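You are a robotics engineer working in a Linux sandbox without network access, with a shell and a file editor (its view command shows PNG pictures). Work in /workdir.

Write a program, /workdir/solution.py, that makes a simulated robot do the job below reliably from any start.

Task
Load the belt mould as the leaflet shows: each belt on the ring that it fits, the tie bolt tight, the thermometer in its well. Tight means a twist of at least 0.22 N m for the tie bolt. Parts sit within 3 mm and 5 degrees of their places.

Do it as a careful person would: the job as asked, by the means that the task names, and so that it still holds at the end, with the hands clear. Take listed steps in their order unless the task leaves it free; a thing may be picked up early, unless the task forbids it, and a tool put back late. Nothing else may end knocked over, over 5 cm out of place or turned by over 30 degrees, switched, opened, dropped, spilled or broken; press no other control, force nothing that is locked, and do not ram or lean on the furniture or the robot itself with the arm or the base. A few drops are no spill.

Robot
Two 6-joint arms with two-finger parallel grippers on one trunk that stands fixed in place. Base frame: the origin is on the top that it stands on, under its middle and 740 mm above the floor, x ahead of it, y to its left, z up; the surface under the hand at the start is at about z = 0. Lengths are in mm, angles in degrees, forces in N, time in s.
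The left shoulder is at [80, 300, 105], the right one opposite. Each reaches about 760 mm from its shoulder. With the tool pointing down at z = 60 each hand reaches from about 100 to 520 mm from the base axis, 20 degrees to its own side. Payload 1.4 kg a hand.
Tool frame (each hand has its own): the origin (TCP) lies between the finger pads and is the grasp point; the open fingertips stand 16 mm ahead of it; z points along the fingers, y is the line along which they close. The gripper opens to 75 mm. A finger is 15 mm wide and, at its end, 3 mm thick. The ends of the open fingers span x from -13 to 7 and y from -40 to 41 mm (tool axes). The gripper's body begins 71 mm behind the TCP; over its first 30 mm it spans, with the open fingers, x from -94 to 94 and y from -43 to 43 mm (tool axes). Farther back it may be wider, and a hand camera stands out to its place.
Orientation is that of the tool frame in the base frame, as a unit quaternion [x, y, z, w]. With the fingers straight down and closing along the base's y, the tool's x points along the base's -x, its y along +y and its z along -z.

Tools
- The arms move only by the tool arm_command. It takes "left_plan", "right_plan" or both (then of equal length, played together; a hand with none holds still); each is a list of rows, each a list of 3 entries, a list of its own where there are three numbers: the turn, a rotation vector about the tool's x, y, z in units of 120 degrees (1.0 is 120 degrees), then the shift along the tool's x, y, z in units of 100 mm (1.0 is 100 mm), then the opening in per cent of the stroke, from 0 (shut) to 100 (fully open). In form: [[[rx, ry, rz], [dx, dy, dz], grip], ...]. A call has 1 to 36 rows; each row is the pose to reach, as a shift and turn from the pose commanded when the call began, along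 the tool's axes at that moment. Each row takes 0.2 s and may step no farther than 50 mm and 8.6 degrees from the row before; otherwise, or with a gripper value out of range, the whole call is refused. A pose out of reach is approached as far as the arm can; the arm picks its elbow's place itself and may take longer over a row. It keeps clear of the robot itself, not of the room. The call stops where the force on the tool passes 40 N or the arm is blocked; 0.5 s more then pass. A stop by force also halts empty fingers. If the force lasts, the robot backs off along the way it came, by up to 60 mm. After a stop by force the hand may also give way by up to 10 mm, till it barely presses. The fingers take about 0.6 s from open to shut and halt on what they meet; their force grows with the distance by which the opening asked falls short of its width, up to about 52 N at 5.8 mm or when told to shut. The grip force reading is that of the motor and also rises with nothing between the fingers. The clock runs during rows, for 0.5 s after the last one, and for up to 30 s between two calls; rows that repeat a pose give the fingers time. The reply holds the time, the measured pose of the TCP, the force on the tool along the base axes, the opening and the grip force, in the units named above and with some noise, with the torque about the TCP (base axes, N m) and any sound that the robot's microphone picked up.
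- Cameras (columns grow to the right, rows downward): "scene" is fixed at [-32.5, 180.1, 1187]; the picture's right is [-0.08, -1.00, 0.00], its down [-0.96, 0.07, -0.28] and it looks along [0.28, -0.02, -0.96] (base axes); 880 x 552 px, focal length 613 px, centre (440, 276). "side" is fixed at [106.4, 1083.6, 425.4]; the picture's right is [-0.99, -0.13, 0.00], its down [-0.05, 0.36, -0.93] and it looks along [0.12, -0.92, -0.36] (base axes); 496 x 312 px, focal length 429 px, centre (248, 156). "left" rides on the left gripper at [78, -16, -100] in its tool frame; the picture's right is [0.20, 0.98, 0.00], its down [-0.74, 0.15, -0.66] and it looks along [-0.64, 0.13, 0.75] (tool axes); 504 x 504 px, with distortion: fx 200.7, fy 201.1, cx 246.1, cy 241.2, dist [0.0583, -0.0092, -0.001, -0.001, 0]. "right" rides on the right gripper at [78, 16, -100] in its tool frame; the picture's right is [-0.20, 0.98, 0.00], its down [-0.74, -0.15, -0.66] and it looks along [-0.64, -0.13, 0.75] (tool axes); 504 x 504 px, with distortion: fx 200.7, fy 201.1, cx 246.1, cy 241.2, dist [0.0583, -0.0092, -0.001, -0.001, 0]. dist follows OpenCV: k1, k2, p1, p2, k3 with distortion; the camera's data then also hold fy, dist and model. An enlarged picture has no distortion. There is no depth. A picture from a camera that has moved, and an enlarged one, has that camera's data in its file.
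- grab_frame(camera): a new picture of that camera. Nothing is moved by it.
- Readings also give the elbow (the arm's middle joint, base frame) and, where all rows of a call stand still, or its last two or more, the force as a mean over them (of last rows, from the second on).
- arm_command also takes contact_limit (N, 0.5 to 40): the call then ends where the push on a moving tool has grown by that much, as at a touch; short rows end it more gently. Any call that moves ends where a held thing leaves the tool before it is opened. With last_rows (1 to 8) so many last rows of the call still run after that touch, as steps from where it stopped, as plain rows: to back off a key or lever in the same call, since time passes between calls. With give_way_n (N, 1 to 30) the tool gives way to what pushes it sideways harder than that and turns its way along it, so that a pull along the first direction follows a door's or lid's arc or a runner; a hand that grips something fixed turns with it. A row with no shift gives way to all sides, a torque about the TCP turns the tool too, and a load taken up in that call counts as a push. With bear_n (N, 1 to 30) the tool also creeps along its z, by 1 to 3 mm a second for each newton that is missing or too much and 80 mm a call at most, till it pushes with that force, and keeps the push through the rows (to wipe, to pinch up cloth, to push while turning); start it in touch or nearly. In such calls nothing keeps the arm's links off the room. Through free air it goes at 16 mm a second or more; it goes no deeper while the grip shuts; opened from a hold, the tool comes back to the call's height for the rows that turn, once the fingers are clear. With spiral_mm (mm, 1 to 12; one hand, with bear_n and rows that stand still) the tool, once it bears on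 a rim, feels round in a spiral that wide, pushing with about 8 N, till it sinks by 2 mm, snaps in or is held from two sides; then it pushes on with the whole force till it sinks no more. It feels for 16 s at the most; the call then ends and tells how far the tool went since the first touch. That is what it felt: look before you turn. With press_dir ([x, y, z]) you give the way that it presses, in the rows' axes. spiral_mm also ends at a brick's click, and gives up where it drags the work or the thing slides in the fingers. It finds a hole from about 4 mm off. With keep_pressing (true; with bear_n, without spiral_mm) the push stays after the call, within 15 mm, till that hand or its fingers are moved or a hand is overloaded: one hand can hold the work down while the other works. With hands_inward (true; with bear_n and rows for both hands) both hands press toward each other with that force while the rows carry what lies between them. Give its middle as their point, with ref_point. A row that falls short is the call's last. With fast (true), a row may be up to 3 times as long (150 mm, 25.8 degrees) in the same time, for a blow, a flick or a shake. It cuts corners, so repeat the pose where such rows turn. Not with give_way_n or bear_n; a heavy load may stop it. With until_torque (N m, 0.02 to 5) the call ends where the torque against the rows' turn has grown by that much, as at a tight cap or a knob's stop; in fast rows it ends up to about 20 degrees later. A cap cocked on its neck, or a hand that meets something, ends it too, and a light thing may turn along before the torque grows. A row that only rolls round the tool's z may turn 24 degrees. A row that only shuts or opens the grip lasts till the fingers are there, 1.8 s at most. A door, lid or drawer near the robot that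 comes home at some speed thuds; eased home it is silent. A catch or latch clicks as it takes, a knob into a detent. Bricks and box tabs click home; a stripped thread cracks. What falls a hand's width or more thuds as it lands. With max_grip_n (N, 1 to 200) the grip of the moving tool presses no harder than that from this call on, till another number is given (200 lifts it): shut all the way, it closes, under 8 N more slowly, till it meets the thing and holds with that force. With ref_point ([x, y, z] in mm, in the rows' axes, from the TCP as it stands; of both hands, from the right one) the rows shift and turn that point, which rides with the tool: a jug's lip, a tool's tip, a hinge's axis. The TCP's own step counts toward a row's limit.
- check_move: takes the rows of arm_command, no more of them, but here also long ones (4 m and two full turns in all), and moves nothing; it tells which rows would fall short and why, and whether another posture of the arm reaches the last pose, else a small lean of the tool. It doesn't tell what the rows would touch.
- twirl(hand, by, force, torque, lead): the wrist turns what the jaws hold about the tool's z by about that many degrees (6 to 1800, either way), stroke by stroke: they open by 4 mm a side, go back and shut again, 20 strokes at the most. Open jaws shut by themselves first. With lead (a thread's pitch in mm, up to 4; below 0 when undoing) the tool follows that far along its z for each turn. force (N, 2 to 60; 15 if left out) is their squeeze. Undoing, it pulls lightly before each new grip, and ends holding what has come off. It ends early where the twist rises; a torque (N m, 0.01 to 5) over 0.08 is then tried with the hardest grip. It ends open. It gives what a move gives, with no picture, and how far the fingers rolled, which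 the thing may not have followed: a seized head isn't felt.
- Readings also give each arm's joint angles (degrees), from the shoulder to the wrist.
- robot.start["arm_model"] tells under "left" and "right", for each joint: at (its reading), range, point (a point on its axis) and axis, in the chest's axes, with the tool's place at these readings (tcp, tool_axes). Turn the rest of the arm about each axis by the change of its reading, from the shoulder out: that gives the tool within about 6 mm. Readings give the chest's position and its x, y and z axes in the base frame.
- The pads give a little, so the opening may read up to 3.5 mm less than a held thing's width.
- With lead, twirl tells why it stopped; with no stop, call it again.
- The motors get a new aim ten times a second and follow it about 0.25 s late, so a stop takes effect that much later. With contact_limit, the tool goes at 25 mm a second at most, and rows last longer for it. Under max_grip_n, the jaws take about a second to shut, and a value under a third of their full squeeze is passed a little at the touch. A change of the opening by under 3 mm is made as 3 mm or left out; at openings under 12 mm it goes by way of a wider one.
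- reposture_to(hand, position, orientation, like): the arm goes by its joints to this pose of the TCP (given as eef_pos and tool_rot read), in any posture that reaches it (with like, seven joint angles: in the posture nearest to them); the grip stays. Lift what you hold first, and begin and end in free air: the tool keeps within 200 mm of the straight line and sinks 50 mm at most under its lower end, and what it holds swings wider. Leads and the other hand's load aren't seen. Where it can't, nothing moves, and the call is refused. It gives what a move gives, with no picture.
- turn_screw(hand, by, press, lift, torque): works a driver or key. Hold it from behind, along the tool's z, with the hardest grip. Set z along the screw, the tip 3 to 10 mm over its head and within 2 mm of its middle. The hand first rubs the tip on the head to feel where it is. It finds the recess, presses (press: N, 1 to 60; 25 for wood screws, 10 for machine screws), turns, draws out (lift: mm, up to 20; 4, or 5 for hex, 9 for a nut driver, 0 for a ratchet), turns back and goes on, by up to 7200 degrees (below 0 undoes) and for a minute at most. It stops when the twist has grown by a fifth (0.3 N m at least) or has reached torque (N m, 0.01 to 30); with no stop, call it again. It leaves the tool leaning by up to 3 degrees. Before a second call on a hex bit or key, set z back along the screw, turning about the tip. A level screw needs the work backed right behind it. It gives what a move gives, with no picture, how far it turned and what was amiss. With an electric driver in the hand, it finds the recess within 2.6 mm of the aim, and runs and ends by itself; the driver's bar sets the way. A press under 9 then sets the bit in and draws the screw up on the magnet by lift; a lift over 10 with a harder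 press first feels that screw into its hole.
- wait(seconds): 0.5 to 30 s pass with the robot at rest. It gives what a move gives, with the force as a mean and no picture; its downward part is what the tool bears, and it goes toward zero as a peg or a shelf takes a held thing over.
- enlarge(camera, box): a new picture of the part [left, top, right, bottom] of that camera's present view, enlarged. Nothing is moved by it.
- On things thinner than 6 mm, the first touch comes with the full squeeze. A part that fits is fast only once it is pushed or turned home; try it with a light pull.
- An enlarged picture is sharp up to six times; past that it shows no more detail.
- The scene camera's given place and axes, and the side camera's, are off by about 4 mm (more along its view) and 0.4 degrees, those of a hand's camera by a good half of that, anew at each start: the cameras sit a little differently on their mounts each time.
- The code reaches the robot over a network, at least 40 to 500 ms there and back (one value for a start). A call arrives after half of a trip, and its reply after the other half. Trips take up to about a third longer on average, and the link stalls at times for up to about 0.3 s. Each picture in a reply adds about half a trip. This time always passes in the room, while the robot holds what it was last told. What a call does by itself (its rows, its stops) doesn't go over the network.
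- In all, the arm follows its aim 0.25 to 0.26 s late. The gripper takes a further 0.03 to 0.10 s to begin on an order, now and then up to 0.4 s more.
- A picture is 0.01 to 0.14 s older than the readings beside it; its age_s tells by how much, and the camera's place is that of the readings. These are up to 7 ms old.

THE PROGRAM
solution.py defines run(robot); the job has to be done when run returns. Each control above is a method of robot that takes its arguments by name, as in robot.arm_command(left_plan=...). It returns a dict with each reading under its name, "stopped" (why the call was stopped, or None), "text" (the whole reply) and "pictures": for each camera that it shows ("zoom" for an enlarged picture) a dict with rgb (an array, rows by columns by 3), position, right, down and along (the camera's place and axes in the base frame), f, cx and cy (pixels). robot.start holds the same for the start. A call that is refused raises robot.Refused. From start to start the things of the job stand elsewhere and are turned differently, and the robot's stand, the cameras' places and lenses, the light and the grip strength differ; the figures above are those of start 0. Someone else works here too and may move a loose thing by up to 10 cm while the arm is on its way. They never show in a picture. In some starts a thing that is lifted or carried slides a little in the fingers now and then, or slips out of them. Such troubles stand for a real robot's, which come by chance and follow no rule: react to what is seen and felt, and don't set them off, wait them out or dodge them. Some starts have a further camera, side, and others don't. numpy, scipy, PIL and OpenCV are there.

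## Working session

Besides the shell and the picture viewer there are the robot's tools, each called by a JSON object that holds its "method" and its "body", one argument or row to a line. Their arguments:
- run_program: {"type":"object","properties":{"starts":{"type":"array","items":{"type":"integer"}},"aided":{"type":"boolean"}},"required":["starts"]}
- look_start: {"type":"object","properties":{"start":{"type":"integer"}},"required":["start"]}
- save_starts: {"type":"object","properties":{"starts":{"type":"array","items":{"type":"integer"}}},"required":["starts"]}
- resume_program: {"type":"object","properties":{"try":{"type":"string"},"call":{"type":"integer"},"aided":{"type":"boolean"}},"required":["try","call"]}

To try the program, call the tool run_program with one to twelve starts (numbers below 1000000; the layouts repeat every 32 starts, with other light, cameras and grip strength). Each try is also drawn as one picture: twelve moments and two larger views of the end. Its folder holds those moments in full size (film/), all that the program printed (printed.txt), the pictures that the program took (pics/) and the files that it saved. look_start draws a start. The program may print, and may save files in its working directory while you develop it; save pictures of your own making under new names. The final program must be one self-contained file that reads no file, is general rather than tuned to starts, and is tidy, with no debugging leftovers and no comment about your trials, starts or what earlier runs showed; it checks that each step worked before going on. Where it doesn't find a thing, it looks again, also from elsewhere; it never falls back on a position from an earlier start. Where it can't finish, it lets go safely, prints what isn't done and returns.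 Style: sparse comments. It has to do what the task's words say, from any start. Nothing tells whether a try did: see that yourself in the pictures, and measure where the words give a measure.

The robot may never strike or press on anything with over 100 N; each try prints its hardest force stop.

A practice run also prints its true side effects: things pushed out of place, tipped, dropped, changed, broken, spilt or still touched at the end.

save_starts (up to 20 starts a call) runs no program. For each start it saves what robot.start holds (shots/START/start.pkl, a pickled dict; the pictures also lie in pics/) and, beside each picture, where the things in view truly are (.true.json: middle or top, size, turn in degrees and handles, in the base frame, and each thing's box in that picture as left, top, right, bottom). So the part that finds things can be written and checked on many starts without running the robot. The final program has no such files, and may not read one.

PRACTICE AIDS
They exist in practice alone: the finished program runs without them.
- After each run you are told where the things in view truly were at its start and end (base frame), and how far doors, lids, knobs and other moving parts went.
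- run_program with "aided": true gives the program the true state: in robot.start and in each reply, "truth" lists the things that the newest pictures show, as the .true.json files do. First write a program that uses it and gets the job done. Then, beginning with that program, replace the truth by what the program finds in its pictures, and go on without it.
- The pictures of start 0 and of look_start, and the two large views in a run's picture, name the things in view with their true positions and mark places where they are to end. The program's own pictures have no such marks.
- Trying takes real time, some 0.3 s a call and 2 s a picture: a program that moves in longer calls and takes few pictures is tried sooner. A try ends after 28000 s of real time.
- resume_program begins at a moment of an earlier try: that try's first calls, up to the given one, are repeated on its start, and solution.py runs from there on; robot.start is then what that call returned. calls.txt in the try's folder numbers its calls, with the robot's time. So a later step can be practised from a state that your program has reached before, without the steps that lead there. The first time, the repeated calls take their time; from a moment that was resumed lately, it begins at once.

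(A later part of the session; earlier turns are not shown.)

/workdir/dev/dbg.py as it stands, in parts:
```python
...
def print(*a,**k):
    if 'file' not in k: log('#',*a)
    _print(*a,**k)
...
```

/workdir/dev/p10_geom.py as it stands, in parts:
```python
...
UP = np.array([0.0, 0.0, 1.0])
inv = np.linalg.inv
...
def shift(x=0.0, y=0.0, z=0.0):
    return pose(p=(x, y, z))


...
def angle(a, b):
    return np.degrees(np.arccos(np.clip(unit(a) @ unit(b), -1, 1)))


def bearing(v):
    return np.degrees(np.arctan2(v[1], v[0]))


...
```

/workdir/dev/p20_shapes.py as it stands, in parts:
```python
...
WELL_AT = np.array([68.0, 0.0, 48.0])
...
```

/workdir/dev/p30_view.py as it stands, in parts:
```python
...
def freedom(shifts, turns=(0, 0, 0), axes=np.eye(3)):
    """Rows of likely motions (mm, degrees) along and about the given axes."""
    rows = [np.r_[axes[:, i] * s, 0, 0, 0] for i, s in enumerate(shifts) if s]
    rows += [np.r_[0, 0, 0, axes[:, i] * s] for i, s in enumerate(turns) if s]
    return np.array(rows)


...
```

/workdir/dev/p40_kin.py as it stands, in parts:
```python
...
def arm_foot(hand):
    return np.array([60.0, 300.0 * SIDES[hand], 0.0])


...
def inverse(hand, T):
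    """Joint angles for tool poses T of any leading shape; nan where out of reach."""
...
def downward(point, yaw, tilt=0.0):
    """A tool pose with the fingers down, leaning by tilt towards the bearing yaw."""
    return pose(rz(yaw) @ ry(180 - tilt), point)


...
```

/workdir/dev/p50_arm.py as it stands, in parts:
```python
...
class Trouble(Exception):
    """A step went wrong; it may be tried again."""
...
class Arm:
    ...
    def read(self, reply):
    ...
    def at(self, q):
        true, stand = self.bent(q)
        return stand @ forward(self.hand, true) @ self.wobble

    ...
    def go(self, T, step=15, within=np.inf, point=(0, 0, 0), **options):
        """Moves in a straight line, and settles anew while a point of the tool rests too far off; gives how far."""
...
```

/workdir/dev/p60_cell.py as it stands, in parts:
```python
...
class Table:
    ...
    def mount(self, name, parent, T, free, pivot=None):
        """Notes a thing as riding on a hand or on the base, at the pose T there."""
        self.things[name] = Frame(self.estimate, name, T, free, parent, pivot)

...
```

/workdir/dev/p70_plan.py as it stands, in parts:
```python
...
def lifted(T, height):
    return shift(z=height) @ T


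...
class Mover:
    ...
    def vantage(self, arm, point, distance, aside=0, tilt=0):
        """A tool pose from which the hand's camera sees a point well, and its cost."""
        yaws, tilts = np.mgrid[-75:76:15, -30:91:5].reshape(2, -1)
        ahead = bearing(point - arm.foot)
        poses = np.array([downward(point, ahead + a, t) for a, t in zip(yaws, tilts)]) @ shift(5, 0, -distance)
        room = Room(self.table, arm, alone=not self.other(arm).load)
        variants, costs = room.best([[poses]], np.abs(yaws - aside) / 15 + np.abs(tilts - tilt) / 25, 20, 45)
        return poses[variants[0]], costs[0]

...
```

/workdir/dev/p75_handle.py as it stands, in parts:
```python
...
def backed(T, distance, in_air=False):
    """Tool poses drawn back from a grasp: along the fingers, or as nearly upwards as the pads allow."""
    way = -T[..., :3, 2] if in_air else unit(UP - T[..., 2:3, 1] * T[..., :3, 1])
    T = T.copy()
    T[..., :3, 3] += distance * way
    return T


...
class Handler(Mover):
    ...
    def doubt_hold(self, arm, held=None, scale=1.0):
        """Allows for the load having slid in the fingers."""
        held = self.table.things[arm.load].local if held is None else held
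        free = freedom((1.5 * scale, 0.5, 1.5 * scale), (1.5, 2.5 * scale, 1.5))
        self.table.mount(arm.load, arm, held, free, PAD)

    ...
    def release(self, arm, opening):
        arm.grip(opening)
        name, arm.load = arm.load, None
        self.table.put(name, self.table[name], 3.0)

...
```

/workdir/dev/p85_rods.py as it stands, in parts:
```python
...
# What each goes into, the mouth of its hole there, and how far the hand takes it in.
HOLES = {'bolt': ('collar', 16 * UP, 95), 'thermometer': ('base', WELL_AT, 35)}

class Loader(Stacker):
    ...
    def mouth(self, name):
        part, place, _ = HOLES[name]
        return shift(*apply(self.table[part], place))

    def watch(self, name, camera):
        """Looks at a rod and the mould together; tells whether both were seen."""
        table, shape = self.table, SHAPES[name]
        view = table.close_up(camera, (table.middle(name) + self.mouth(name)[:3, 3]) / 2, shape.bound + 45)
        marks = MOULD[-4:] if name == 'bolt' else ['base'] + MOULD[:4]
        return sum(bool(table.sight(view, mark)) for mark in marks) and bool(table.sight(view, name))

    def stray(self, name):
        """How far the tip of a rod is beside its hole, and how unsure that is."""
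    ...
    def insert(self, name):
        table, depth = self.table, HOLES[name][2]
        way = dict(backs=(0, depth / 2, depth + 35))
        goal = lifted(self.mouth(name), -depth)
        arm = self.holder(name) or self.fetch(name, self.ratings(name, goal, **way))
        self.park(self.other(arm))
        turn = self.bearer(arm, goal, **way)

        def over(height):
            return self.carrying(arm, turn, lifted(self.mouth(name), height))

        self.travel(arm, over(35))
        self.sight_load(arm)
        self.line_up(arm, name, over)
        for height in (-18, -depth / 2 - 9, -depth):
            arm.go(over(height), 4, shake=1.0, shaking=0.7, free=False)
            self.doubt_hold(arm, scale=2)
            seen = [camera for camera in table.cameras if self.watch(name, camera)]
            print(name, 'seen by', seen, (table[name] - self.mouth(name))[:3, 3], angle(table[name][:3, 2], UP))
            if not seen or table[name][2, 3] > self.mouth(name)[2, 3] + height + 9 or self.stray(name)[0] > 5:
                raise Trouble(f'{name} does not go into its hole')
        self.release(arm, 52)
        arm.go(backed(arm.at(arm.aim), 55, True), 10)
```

```bash
cd /workdir && ./lg 023 'see .* (ring|belt|group|fingers|base|holder|cover|collar)' 275 | cut -c1-150 | tail -55; ./vv 023 380 5 279-282 287-291 314-316
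```

```text
c275 see right bolt OK sup 0.88 sh 0.43 moved [0.7 0.4 -0.3] 0.5
c277 settle right 28 err [0.6 -1.2 -6.6] 1.3 q [58 -10 111 -6 0 3.] F [-0.2, 0.3, -0.3] w 6.2 dr [-0 0.1 0 1.2 0.2 -0.1]
c278 see right bolt no sup 0.37 sh 0.48 moved [0.9 -1.6 -0.2] 1.6
c278 see right bolt OK sup 0.66 sh 0.43 moved [-0.3 0.2 -0.7] 0.8
c279 settle left 18 err [-1.9 0.6 0.4] 0.4 q [-31 -48 94 77 -8 2.] F [-1.6, -0.7, 0.6] w 50.4 dr [0 -0.1 -0 0 0.1 -0.]
c281 see left bolt OK sup 0.51 sh 0.77 moved [3.6 5.3 3.5] 0.8
c283 see scene bolt OK sup 0.50 sh 0.98 moved [-1.3 0.9 -0.5] 0.6
c284 see side bolt OK sup 0.81 sh 0.66 moved [-0.2 2.4 1.2] 0.1
c284 # bolt seen by ['left', 'scene', 'side'] 3.3 0.29
c285 settle right 4 err [0.3 0.4 -0.3] 0.2 q [58 -12 118 -14 -0 3.] F [-0.2, -0.3, -1.4] w 6.2 dr [0 0.1 0.1 1.1 -0.1 -0.1]
c286 settle left 3 err [0.7 -0.3 1.2] 0.5 q [-32 -48 94 77 -7 1.] F [-1.3, -1.5, -1.4] w 50.4 dr [0 -0.1 -0.1 0 0 -0.]
c288 see left bolt OK sup 0.46 sh 1.00 moved [0.3 0.4 -0.3] 0.1
c290 see scene bolt no sup 0.45 sh 0.96 moved [-0.5 -0.5 -0.1] 0.1
c290 see scene bolt OK sup 0.61 sh 0.94 moved [1 -1 0.4] 0.3
c291 see side bolt OK sup 0.78 sh 0.71 moved [-0 0 0.1] 0.1
c291 # bolt seen by ['left', 'scene', 'side'] 1.9 0.24
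c292 settle right 1 err [-0.6 0.8 -0.6] 0.2 q [58 -12 118 -13 0 3.] F [0.3, 1.5, -0.9] w 6.2 dr [0 0.2 -0 1.2 -0 -0.1]
c293 see left bolt no sup 0.44 sh 0.98 moved [-0.5 -0.6 -0.5] 0.2
c293 see left bolt OK sup 0.52 sh 1.00 moved [-0.2 -0.4 0.3] 0.2
c295 see scene bolt no sup 0.41 sh 0.98 moved [-0.7 1.3 -0.3] 0.3
c295 see scene bolt OK sup 0.58 sh 0.98 moved [-0.5 1.2 -0.2] 0.2
c296 see side bolt OK sup 0.76 sh 0.71 moved [0.1 -0 0.] 0.1
c296 # bolt seen by ['left', 'scene', 'side'] 2.4 0.21
c297 settle right 1 err [-0.3 -0.6 -0.2] 0.1 q [58 -12 119 -14 0 3.] F [-0.4, -0.4, 0.0] w 6.2 dr [0 0.1 0 1.3 0 -0.1]
c298 see left bolt OK sup 0.51 sh 0.99 moved [-0.3 -0.5 -0.1] 0.1
c300 see scene bolt no sup 0.38 sh 0.96 moved [0.1 0.4 0.] 0.2
c300 see scene bolt OK sup 0.57 sh 0.96 moved [0.2 0.4 0.1] 0.1
c301 see side bolt OK sup 0.87 sh 0.71 moved [0.7 0.1 0.1] 0.2
c301 # bolt seen by ['left', 'scene', 'side'] 1.1 0.21
c302 settle right 7 err [1 0.1 -1.5] 0.2 q [58 -11 124 -20 0 3.] F [-0.3, 1.2, -0.9] w 6.2 dr [0 0.1 0 1.2 0 -0.1]
c303 see left bolt OK sup 0.61 sh 0.93 moved [-0.8 -0.2 -1.4] 1.0
c304 see right bolt no sup 0.24 sh 0.46 moved [1.4 -1.3 0.] 0.1
c304 see right bolt OK sup 0.72 sh 0.43 moved [0.4 -0.2 -0.] 0.9
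c305 see scene bolt OK sup 0.46 sh 0.95 moved [0 0.5 -0.] 0.1
c306 see side bolt OK sup 0.67 sh 0.95 moved [0.8 0.1 0.7] 0.2
c306 # bolt seen by ['left', 'right', 'scene', 'side'] [-0.1 -0.1 -20.8] 0.1475244580268383
c307 settle right 10 err [-0.6 0.1 0.5] 0.2 q [58 -9 131 -29 -0 3.] F [-1.7, -0.7, -0.6] w 6.2 dr [0 0.1 0 1 0 -0.1]
c308 see left bolt OK sup 0.50 sh 0.83 moved [-0.1 -0.1 0.1] 0.6
c309 see right bolt no sup 0.36 sh 0.29 moved [0 0 -0.] 0.0
c309 see right bolt OK sup 0.72 sh 0.29 moved [-0.1 0.1 -0.1] 0.2
c310 see scene bolt OK sup 0.53 sh 0.82 moved [-0.8 0.6 -0.3] 0.4
c311 see side bolt OK sup 0.60 sh 0.83 moved [0.8 0 0.5] 0.2
c311 # bolt seen by ['left', 'right', 'scene', 'side'] [0.3 -0.7 -55.6] 0.4764784079238543
c312 settle right 10 err [0.5 -0.4 0.3] 0.3 q [59 -5 137 -39 -0 4.] F [-0.1, -1.3, 0.1] w 6.2 dr [0 0.1 0 0.9 0 -0.1]
c313 see left bolt no sup 0.40 sh 0.64 moved [-2 -2.4 -0.6] 1.7
c313 see left bolt no sup 0.42 sh 0.69 moved [0.3 1 -0.4] 2.0
c315 see scene bolt no sup 0.41 sh 0.69 moved [0.7 1.4 0.6] 0.9
c315 see scene bolt no sup 0.39 sh 0.69 moved [2.1 3.8 1.2] 3.0
c316 see side bolt OK sup 0.62 sh 0.69 moved [1.7 2.9 -0.2] 2.4
c316 # bolt seen by ['side'] [2.7 5.5 -94.8] 2.192403249619762
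c316 # bolt does not go into its hole
```

View /workdir/m.png

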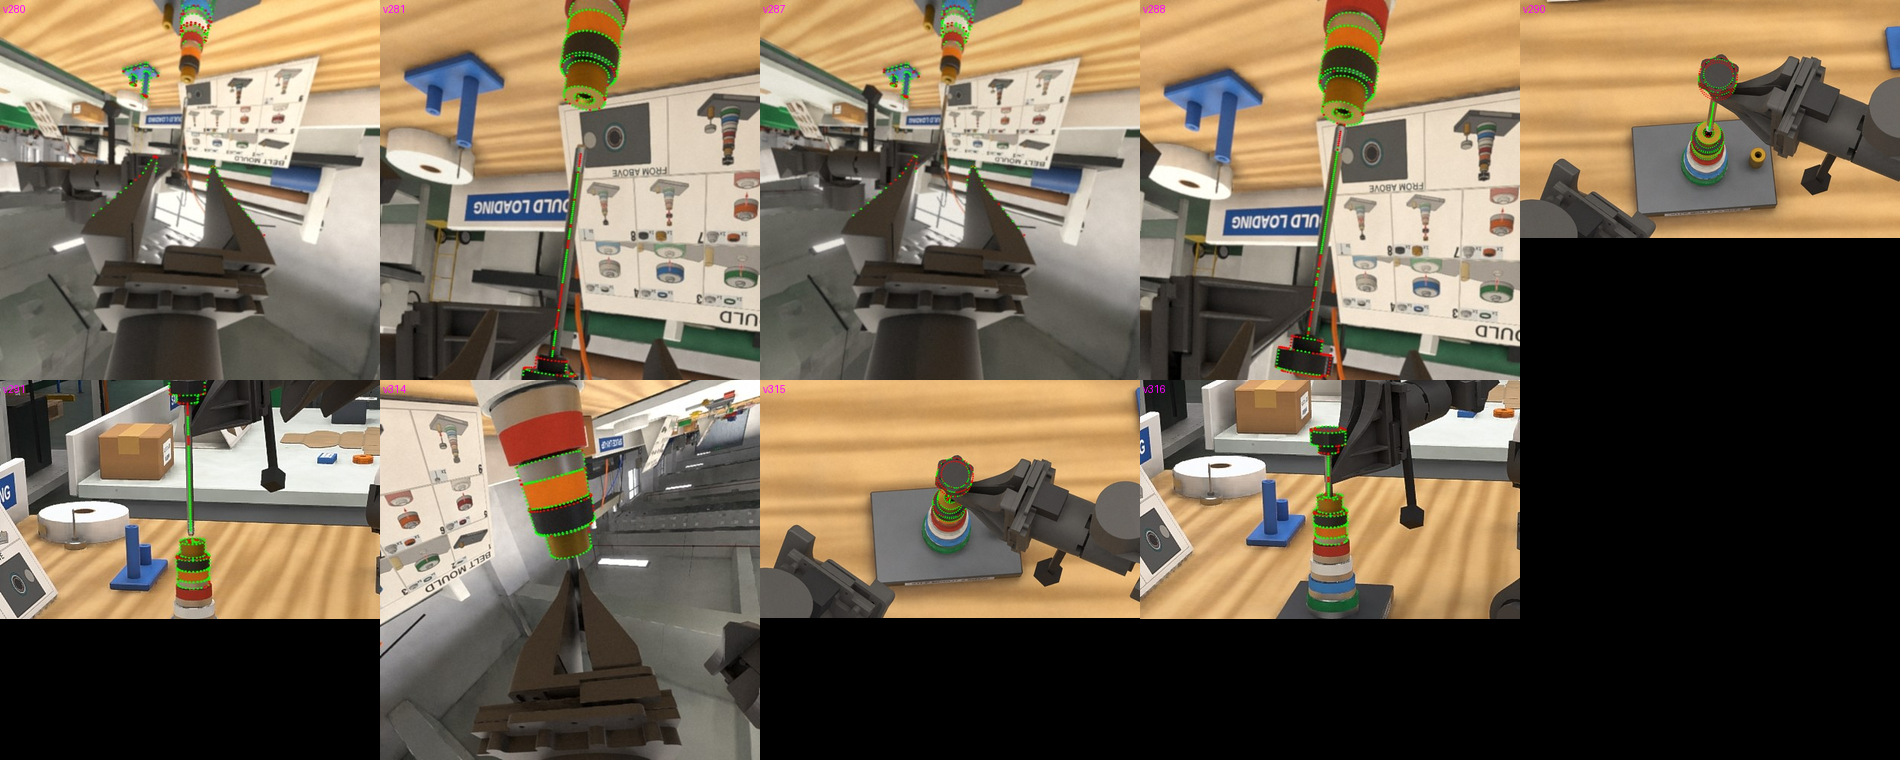

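```bash
cd /workdir && python - <<'E'
p='dev/p85_rods.py';s=open(p).read()
a=s.index("        for height in (-18")
s=s[:a]+'''        arm.go(over(-18), 4, shake=1.0, shaking=0.7, free=False)
        self.doubt_hold(arm, scale=2)
        seen = [camera for camera in table.cameras if self.watch(name, camera)]
        print(name, 'seen by', seen, (table[name] - self.mouth(name))[:3, 3], angle(table[name][:3, 2], UP))
        if not seen or table[name][2, 3] > self.mouth(name)[2, 3] - 9 or self.stray(name)[0] > 5:
            raise Trouble(f'{name} does not go into its hole')
        if arm.go(over(-depth), 4, shake=1.0, shaking=0.7, free=False) > 12:
            raise Trouble(f'{name} sticks in its hole')
        self.release(arm, 52)
        self.note_rod(name)
        arm.go(backed(arm.at(arm.aim), 55, True), 10)
        for camera in table.cameras:
            self.watch(name, camera)
        print(name, (table[name] - self.mouth(name))[:3, 3])

    def note_rod(self, name):
        base = self.table.things['base']
        T = inv(base.pose) @ lifted(self.mouth(name), -HOLES[name][3])
        self.table.mount(name, base, T, freedom((0.7, 0.7, 6)))
'''
s=s.replace("('collar', 16 * UP, 95), 'thermometer': ('base', WELL_AT, 35)","('collar', 16 * UP, 95, 133), 'thermometer': ('base', WELL_AT, 35, 44)").replace("part, place, _ = HOLES[name]","part, place = HOLES[name][:2]")
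open(p,'w').write(s)
p='dev/p70_plan.py';s=open(p).read()
s=s.replace('''        yaws, tilts = np.mgrid[-75:76:15, -30:91:5].reshape(2, -1)
        ahead = bearing(point - arm.foot)
        poses = np.array([downward(point, ahead + a, t) for a, t in zip(yaws, tilts)]) @ shift(5, 0, -distance)
''','''        yaws, tilts, nearer = np.mgrid[-75:76:15, -30:91:6, 0:3].reshape(3, -1)
        ahead = bearing(point - arm.foot)
        poses = np.array([downward(point, ahead + a, t) @ shift(5, 0, distance * (0.22 * k - 1))
                          for a, t, k in zip(yaws, tilts, nearer)])
''').replace("np.abs(yaws - aside) / 15 + np.abs(tilts - tilt) / 25","np.abs(yaws - aside) / 15 + np.abs(tilts - tilt) / 25 + nearer / 2")
open(p,'w').write(s)
E
./mk e7; python - <<'E'
exec(open('/workdir/dev/dv.py').read())
for r in (265,316,350,387,420,450):
    o=[]
    for depth in (20,30,42):
        T=downward(arm_foot('left')+[r,0,182],0)@shift(44,0,depth);o.append(inverse('left',T)[1:4].round())
    print(r,*o)
E
```

```text
265 [-1. 97. 84.] [ -1. 100.  82.] [ -2. 103.  79.]
316 [10. 85. 85.] [10. 88. 82.] [10. 91. 80.]
350 [18. 75. 87.] [18. 78. 84.] [17. 81. 82.]
387 [28. 61. 91.] [27. 65. 88.] [26. 68. 85.]
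420 [39. 44. 97.] [37. 49. 94.] [36. 53. 90.]
450 [nan nan nan] [nan nan nan] [ 49.  31. 100.]
```

{"method": "resume_program", "body": {
  "try": "021_start0",
  "call": 265
}}

```text
start 0: the program ran to its end; ended at 865 s after 39 calls; force stops 0; side effects: none; picture: runs/024_start0/film.png
truly, at the start (base frame, mm): largest mould ring middle [167.0, 234.0, 13.0], turned -67.0 degrees; uncured belt middle [151.0, 83.0, 6.0], turned -8.0 degrees; large mould ring middle [423.0, 148.0, 13.0], turned -117.0 degrees; uncured belt middle [555.0, -265.0, 6.0], turned 108.0 degrees; medium mould ring middle [320.0, 329.0, 13.0], turned -162.0 degrees; uncured belt middle [462.0, -383.0, 6.0], turned 103.0 degrees; small mould ring middle [383.0, 523.0, 13.0], turned 25.0 degrees; uncured belt middle [411.0, 18.0, 6.0], turned 110.0 degrees; smallest mould ring middle [172.0, 412.0, 13.0], turned -86.0 degrees; uncured belt middle [321.0, -124.0, 6.0], turned 156.0 degrees; mould cover middle [476.0, 253.0, 10.0], turned 76.0 degrees; thrust collar middle [486.0, -29.0, 8.0], turned 46.0 degrees; dial thermometer middle [606.0, -382.0, 34.0], turned -117.0 degrees; tie bolt middle [301.0, -312.0, 12.0], turned 32.0 degrees; bolt holder middle [455.0, -230.0, 45.0], turned -90.0 degrees; mould base middle [305.0, 100.0, 24.0], turned -90.0 degrees
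truly, at the end (base frame, mm): largest mould ring middle [305.0, 100.0, 31.0], turned -115.0 degrees; uncured belt middle [305.0, 100.0, 32.0], turned 15.0 degrees; large mould ring middle [305.0, 99.0, 52.0], turned -140.0 degrees; uncured belt middle [305.0, 99.0, 53.0], turned 159.0 degrees; medium mould ring middle [305.0, 99.0, 73.0], turned 154.0 degrees; uncured belt middle [305.0, 99.0, 74.0], turned 164.0 degrees; small mould ring middle [305.0, 100.0, 94.0], turned -46.0 degrees; uncured belt middle [305.0, 100.0, 95.0], turned 88.0 degrees; smallest mould ring middle [305.0, 100.0, 115.0], turned 152.0 degrees; uncured belt middle [305.0, 100.0, 116.0], turned 174.0 degrees; mould cover middle [306.0, 100.0, 133.0], turned 47.0 degrees; thrust collar middle [306.0, 100.0, 145.0], turned 68.0 degrees; dial thermometer middle [606.0, -382.0, 34.0], turned -117.0 degrees; tie bolt middle [305.0, 100.0, 99.0], turned -160.0 degrees; mould base middle [305.0, 100.0, 24.0], turned -90.0 degrees; bolt holder middle [455.0, -230.0, 45.0], turned -90.0 degrees
bolt seen by ['left', 'scene', 'side'] 5.1 0.25
bolt seen by ['left', 'scene', 'side'] 0.1 0.25
bolt seen by ['left', 'scene', 'side'] [  1.5   0.3 -16.6] 0.7580757945722595
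bolt [   0.2    0.1 -137.5]
```

```bash
cd /workdir && ls dev && wc -l dev/p*.py && grep checkpoint runs/024_start0/log.txt; cat dev/dbg.py dev/e7.py
```

```text
base0.py
cal0.pkl
cal2.pkl
cal32.pkl
dbg.py
dims.py
dv.py
e1.py
e2.py
e3.py
e4.py
e5.py
e6.py
e7.py
e8.py
k0.py
lf.py
p10_geom.py
p20_shapes.py
p30_view.py
p35_find.py
p40_kin.py
p50_arm.py
p60_cell.py
p70_plan.py
p75_handle.py
p80_job.py
p85_rods.py
t1.py
t10.py
t11.py
t12.py
t13.py
t14.py
t15.py
t16.py
t17.py
t18.py
t19.py
t2.py
t20.py
t21.py
t3.py
t4.py
t5.py
t6.py
t7.py
t8.py
t9.py
   92 dev/p10_geom.py
  191 dev/p20_shapes.py
  301 dev/p30_view.py
  174 dev/p35_find.py
  108 dev/p40_kin.py
  229 dev/p50_arm.py
  180 dev/p60_cell.py
  198 dev/p70_plan.py
  258 dev/p75_handle.py
   77 dev/p80_job.py
   82 dev/p85_rods.py
 1890 total
 188 c304 checkpoint bolt


# ---- dev hooks
import pickle,time,os
from PIL import Image
np.set_printoptions(precision=1,suppress=True,linewidth=200)
LOG=open('log.txt','w');CROPS=[];T0=time.time();NCALL=[0]
def log(*a): print('%4.0f c%d'%(time.time()-T0,NCALL[0]),*a,file=LOG,flush=True)
_print=print
def print(*a,**k):
    if 'file' not in k: log('#',*a)
    _print(*a,**k)
class Counted:
    def __init__(s,r): s.r=r;s.start=r.start;s.Refused=r.Refused;s.truth={}
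    def __getattr__(s,k):
        f=getattr(s.r,k)
        def g(**kw):
            NCALL[0]+=1;r=f(**kw);s.last=r;return r
        return g
def _dots(im,view,shape,T,f,steel):
    v=view.part(apply(T,shape.centre),shape.bound,steel);k=Contour(v,shape,T)
    if len(k.px):
        for p,o in zip(k.px-v.c+view.c,k.offsets(2.3)):
            cv2.circle(im,tuple(np.int32(f(p)*16)),12,(0,255,0) if abs(o)<1.3 else (255,0,0),-1,cv2.LINE_AA,4)
_measure=Table.measure
def measure(self,view,frame,shape,least=0.55,blur=1.0,steel=False):
    name=next((n for n,s in SHAPES.items() if s is shape),'fingers' if isinstance(frame,Arm) else 'group')
    before=inv(view.T)@frame.pose;last={}
    init=Fit.__init__
    def spy(f,*a,**k): init(f,*a,**k);last['f']=f
    Fit.__init__=spy
    try: r=_measure(self,view,frame,shape,least,blur,steel)
    finally: Fit.__init__=init
    f=last.get('f')
    if f is not None:
        log('   see',view.camera,name,'OK' if r else 'no','sup %.2f sh %.2f'%(f.support,f.share),'moved',apply(f.T,shape.centre)-f.pivot,'%.1f'%gap(f.T,f.start)[1])
        if view.rgb.shape[1]<900:
            if not hasattr(view,'im'): view.im=view.rgb.copy();view.n=NCALL[0]
            if name!='group':
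                _dots(view.im,view,shape,f.T,lambda p:p,steel)
                Image.fromarray(view.im).save('v%03d.jpg'%view.n,quality=88)
    return r
Table.measure=measure
_settle=Arm.settle
def settle(self,qs,*a,**k):
    _settle(self,qs,*a,**k);W=forward(self.hand,qs[-1])
    log('  settle',self.hand,len(qs),'err',self.told[:3,3]-W[:3,3],'%.1f'%gap(self.told,W)[1],'q',self.q.round(),'F',self.reply[self.hand+'_force'],'w',self.width,'dr',self.track['droop'])
Arm.settle=settle
_grip=Arm.grip
def grip(self,*a,**k):
    _grip(self,*a,**k);log('  grip',a,k,self.width,self.reply[self.hand+'_gripper_force'])
Arm.grip=grip
def checkpoint(table,tag):
    robot=table.robot;table.robot=None
    for a in table.arms.values(): a.robot=None
    keep={c:v.traced for c,v in table.lenses.items()}
    st=dict(x=table.estimate.x,P=table.estimate.P,slots=table.estimate.slots,
      things={n:(t.anchor,t.free,t.parent and (t.parent.hand if isinstance(t.parent,Arm) else t.parent.key),t.pivot) for n,t in table.things.items()},
      holds={h:getattr(a,'hold',None) and vars(a.hold) for h,a in table.arms.items()},arms={h:(a.command,a.opening,a.load,a.camera.anchor) for h,a in table.arms.items()},call=NCALL[0],pics=PICS[0])
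    pickle.dump(st,open(f'ck_{tag}.pkl','wb'));table.robot=robot
    for a in table.arms.values(): a.robot=robot
    log('checkpoint',tag)
PICS=[None]
def begin(robot):
    r=Counted(robot);PICS[0]=robot.start['pictures'];return Table(r)
def restore(robot,path):
    st=pickle.load(open(path,'rb'));r=Counted(robot);r.start=dict(robot.start,pictures=st['pics']);PICS[0]=st['pics'];NCALL[0]=st['call']
    t=Table(r)
    for h,(c,o,l,m) in st['arms'].items(): a=t.arms[h];a.sent,a.opening,a.load=c,o,l;a.track.P[:6,:6]*=0.02;a.camera.anchor=m;a.camera.pivot=m[:3,3]
    for n,(A,F,p,v) in sorted(st['things'].items(),key=lambda kv:kv[1][2] is not None):
        t.things[n]=Frame(t.estimate,n,A,F,p and (t.arms.get(p) or t.things[p]),v)
    for h,v in st.get('holds',{}).items():
        if v: t.arms[h].hold=Hold(np.eye(4),0,0);vars(t.arms[h].hold).update(v)
    t.estimate.x,t.estimate.P,t.estimate.slots=st['x'],st['P'],st['slots']
    return t
_pick=Handler.pick
def pick(self,arm,name,hold,spin):
    log('pick',name,arm.hand,'axis',hold.T[:3,2].round(2),'at',hold.T[:3,3]);_pick(self,arm,name,hold,spin)
Handler.pick=pick
_plan=Handler.plan
def plan(self,name,g):
    t=time.time();p=_plan(self,name,g);log('plan',name,'%.1fs'%(time.time()-t),'direct',np.min(g,1),'stations',len(p.stations));return p
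Handler.plan=plan

def run(robot):
    table=restore(robot,'/workdir/runs/021_start0/ck_collar.pkl');st=Loader(table)
    for name in ['bolt']:
        try: (st.stack if name in MOULD else st.insert)(name)
        except Trouble as e: print(e);break
        checkpoint(table,name.replace(' ',''))
```

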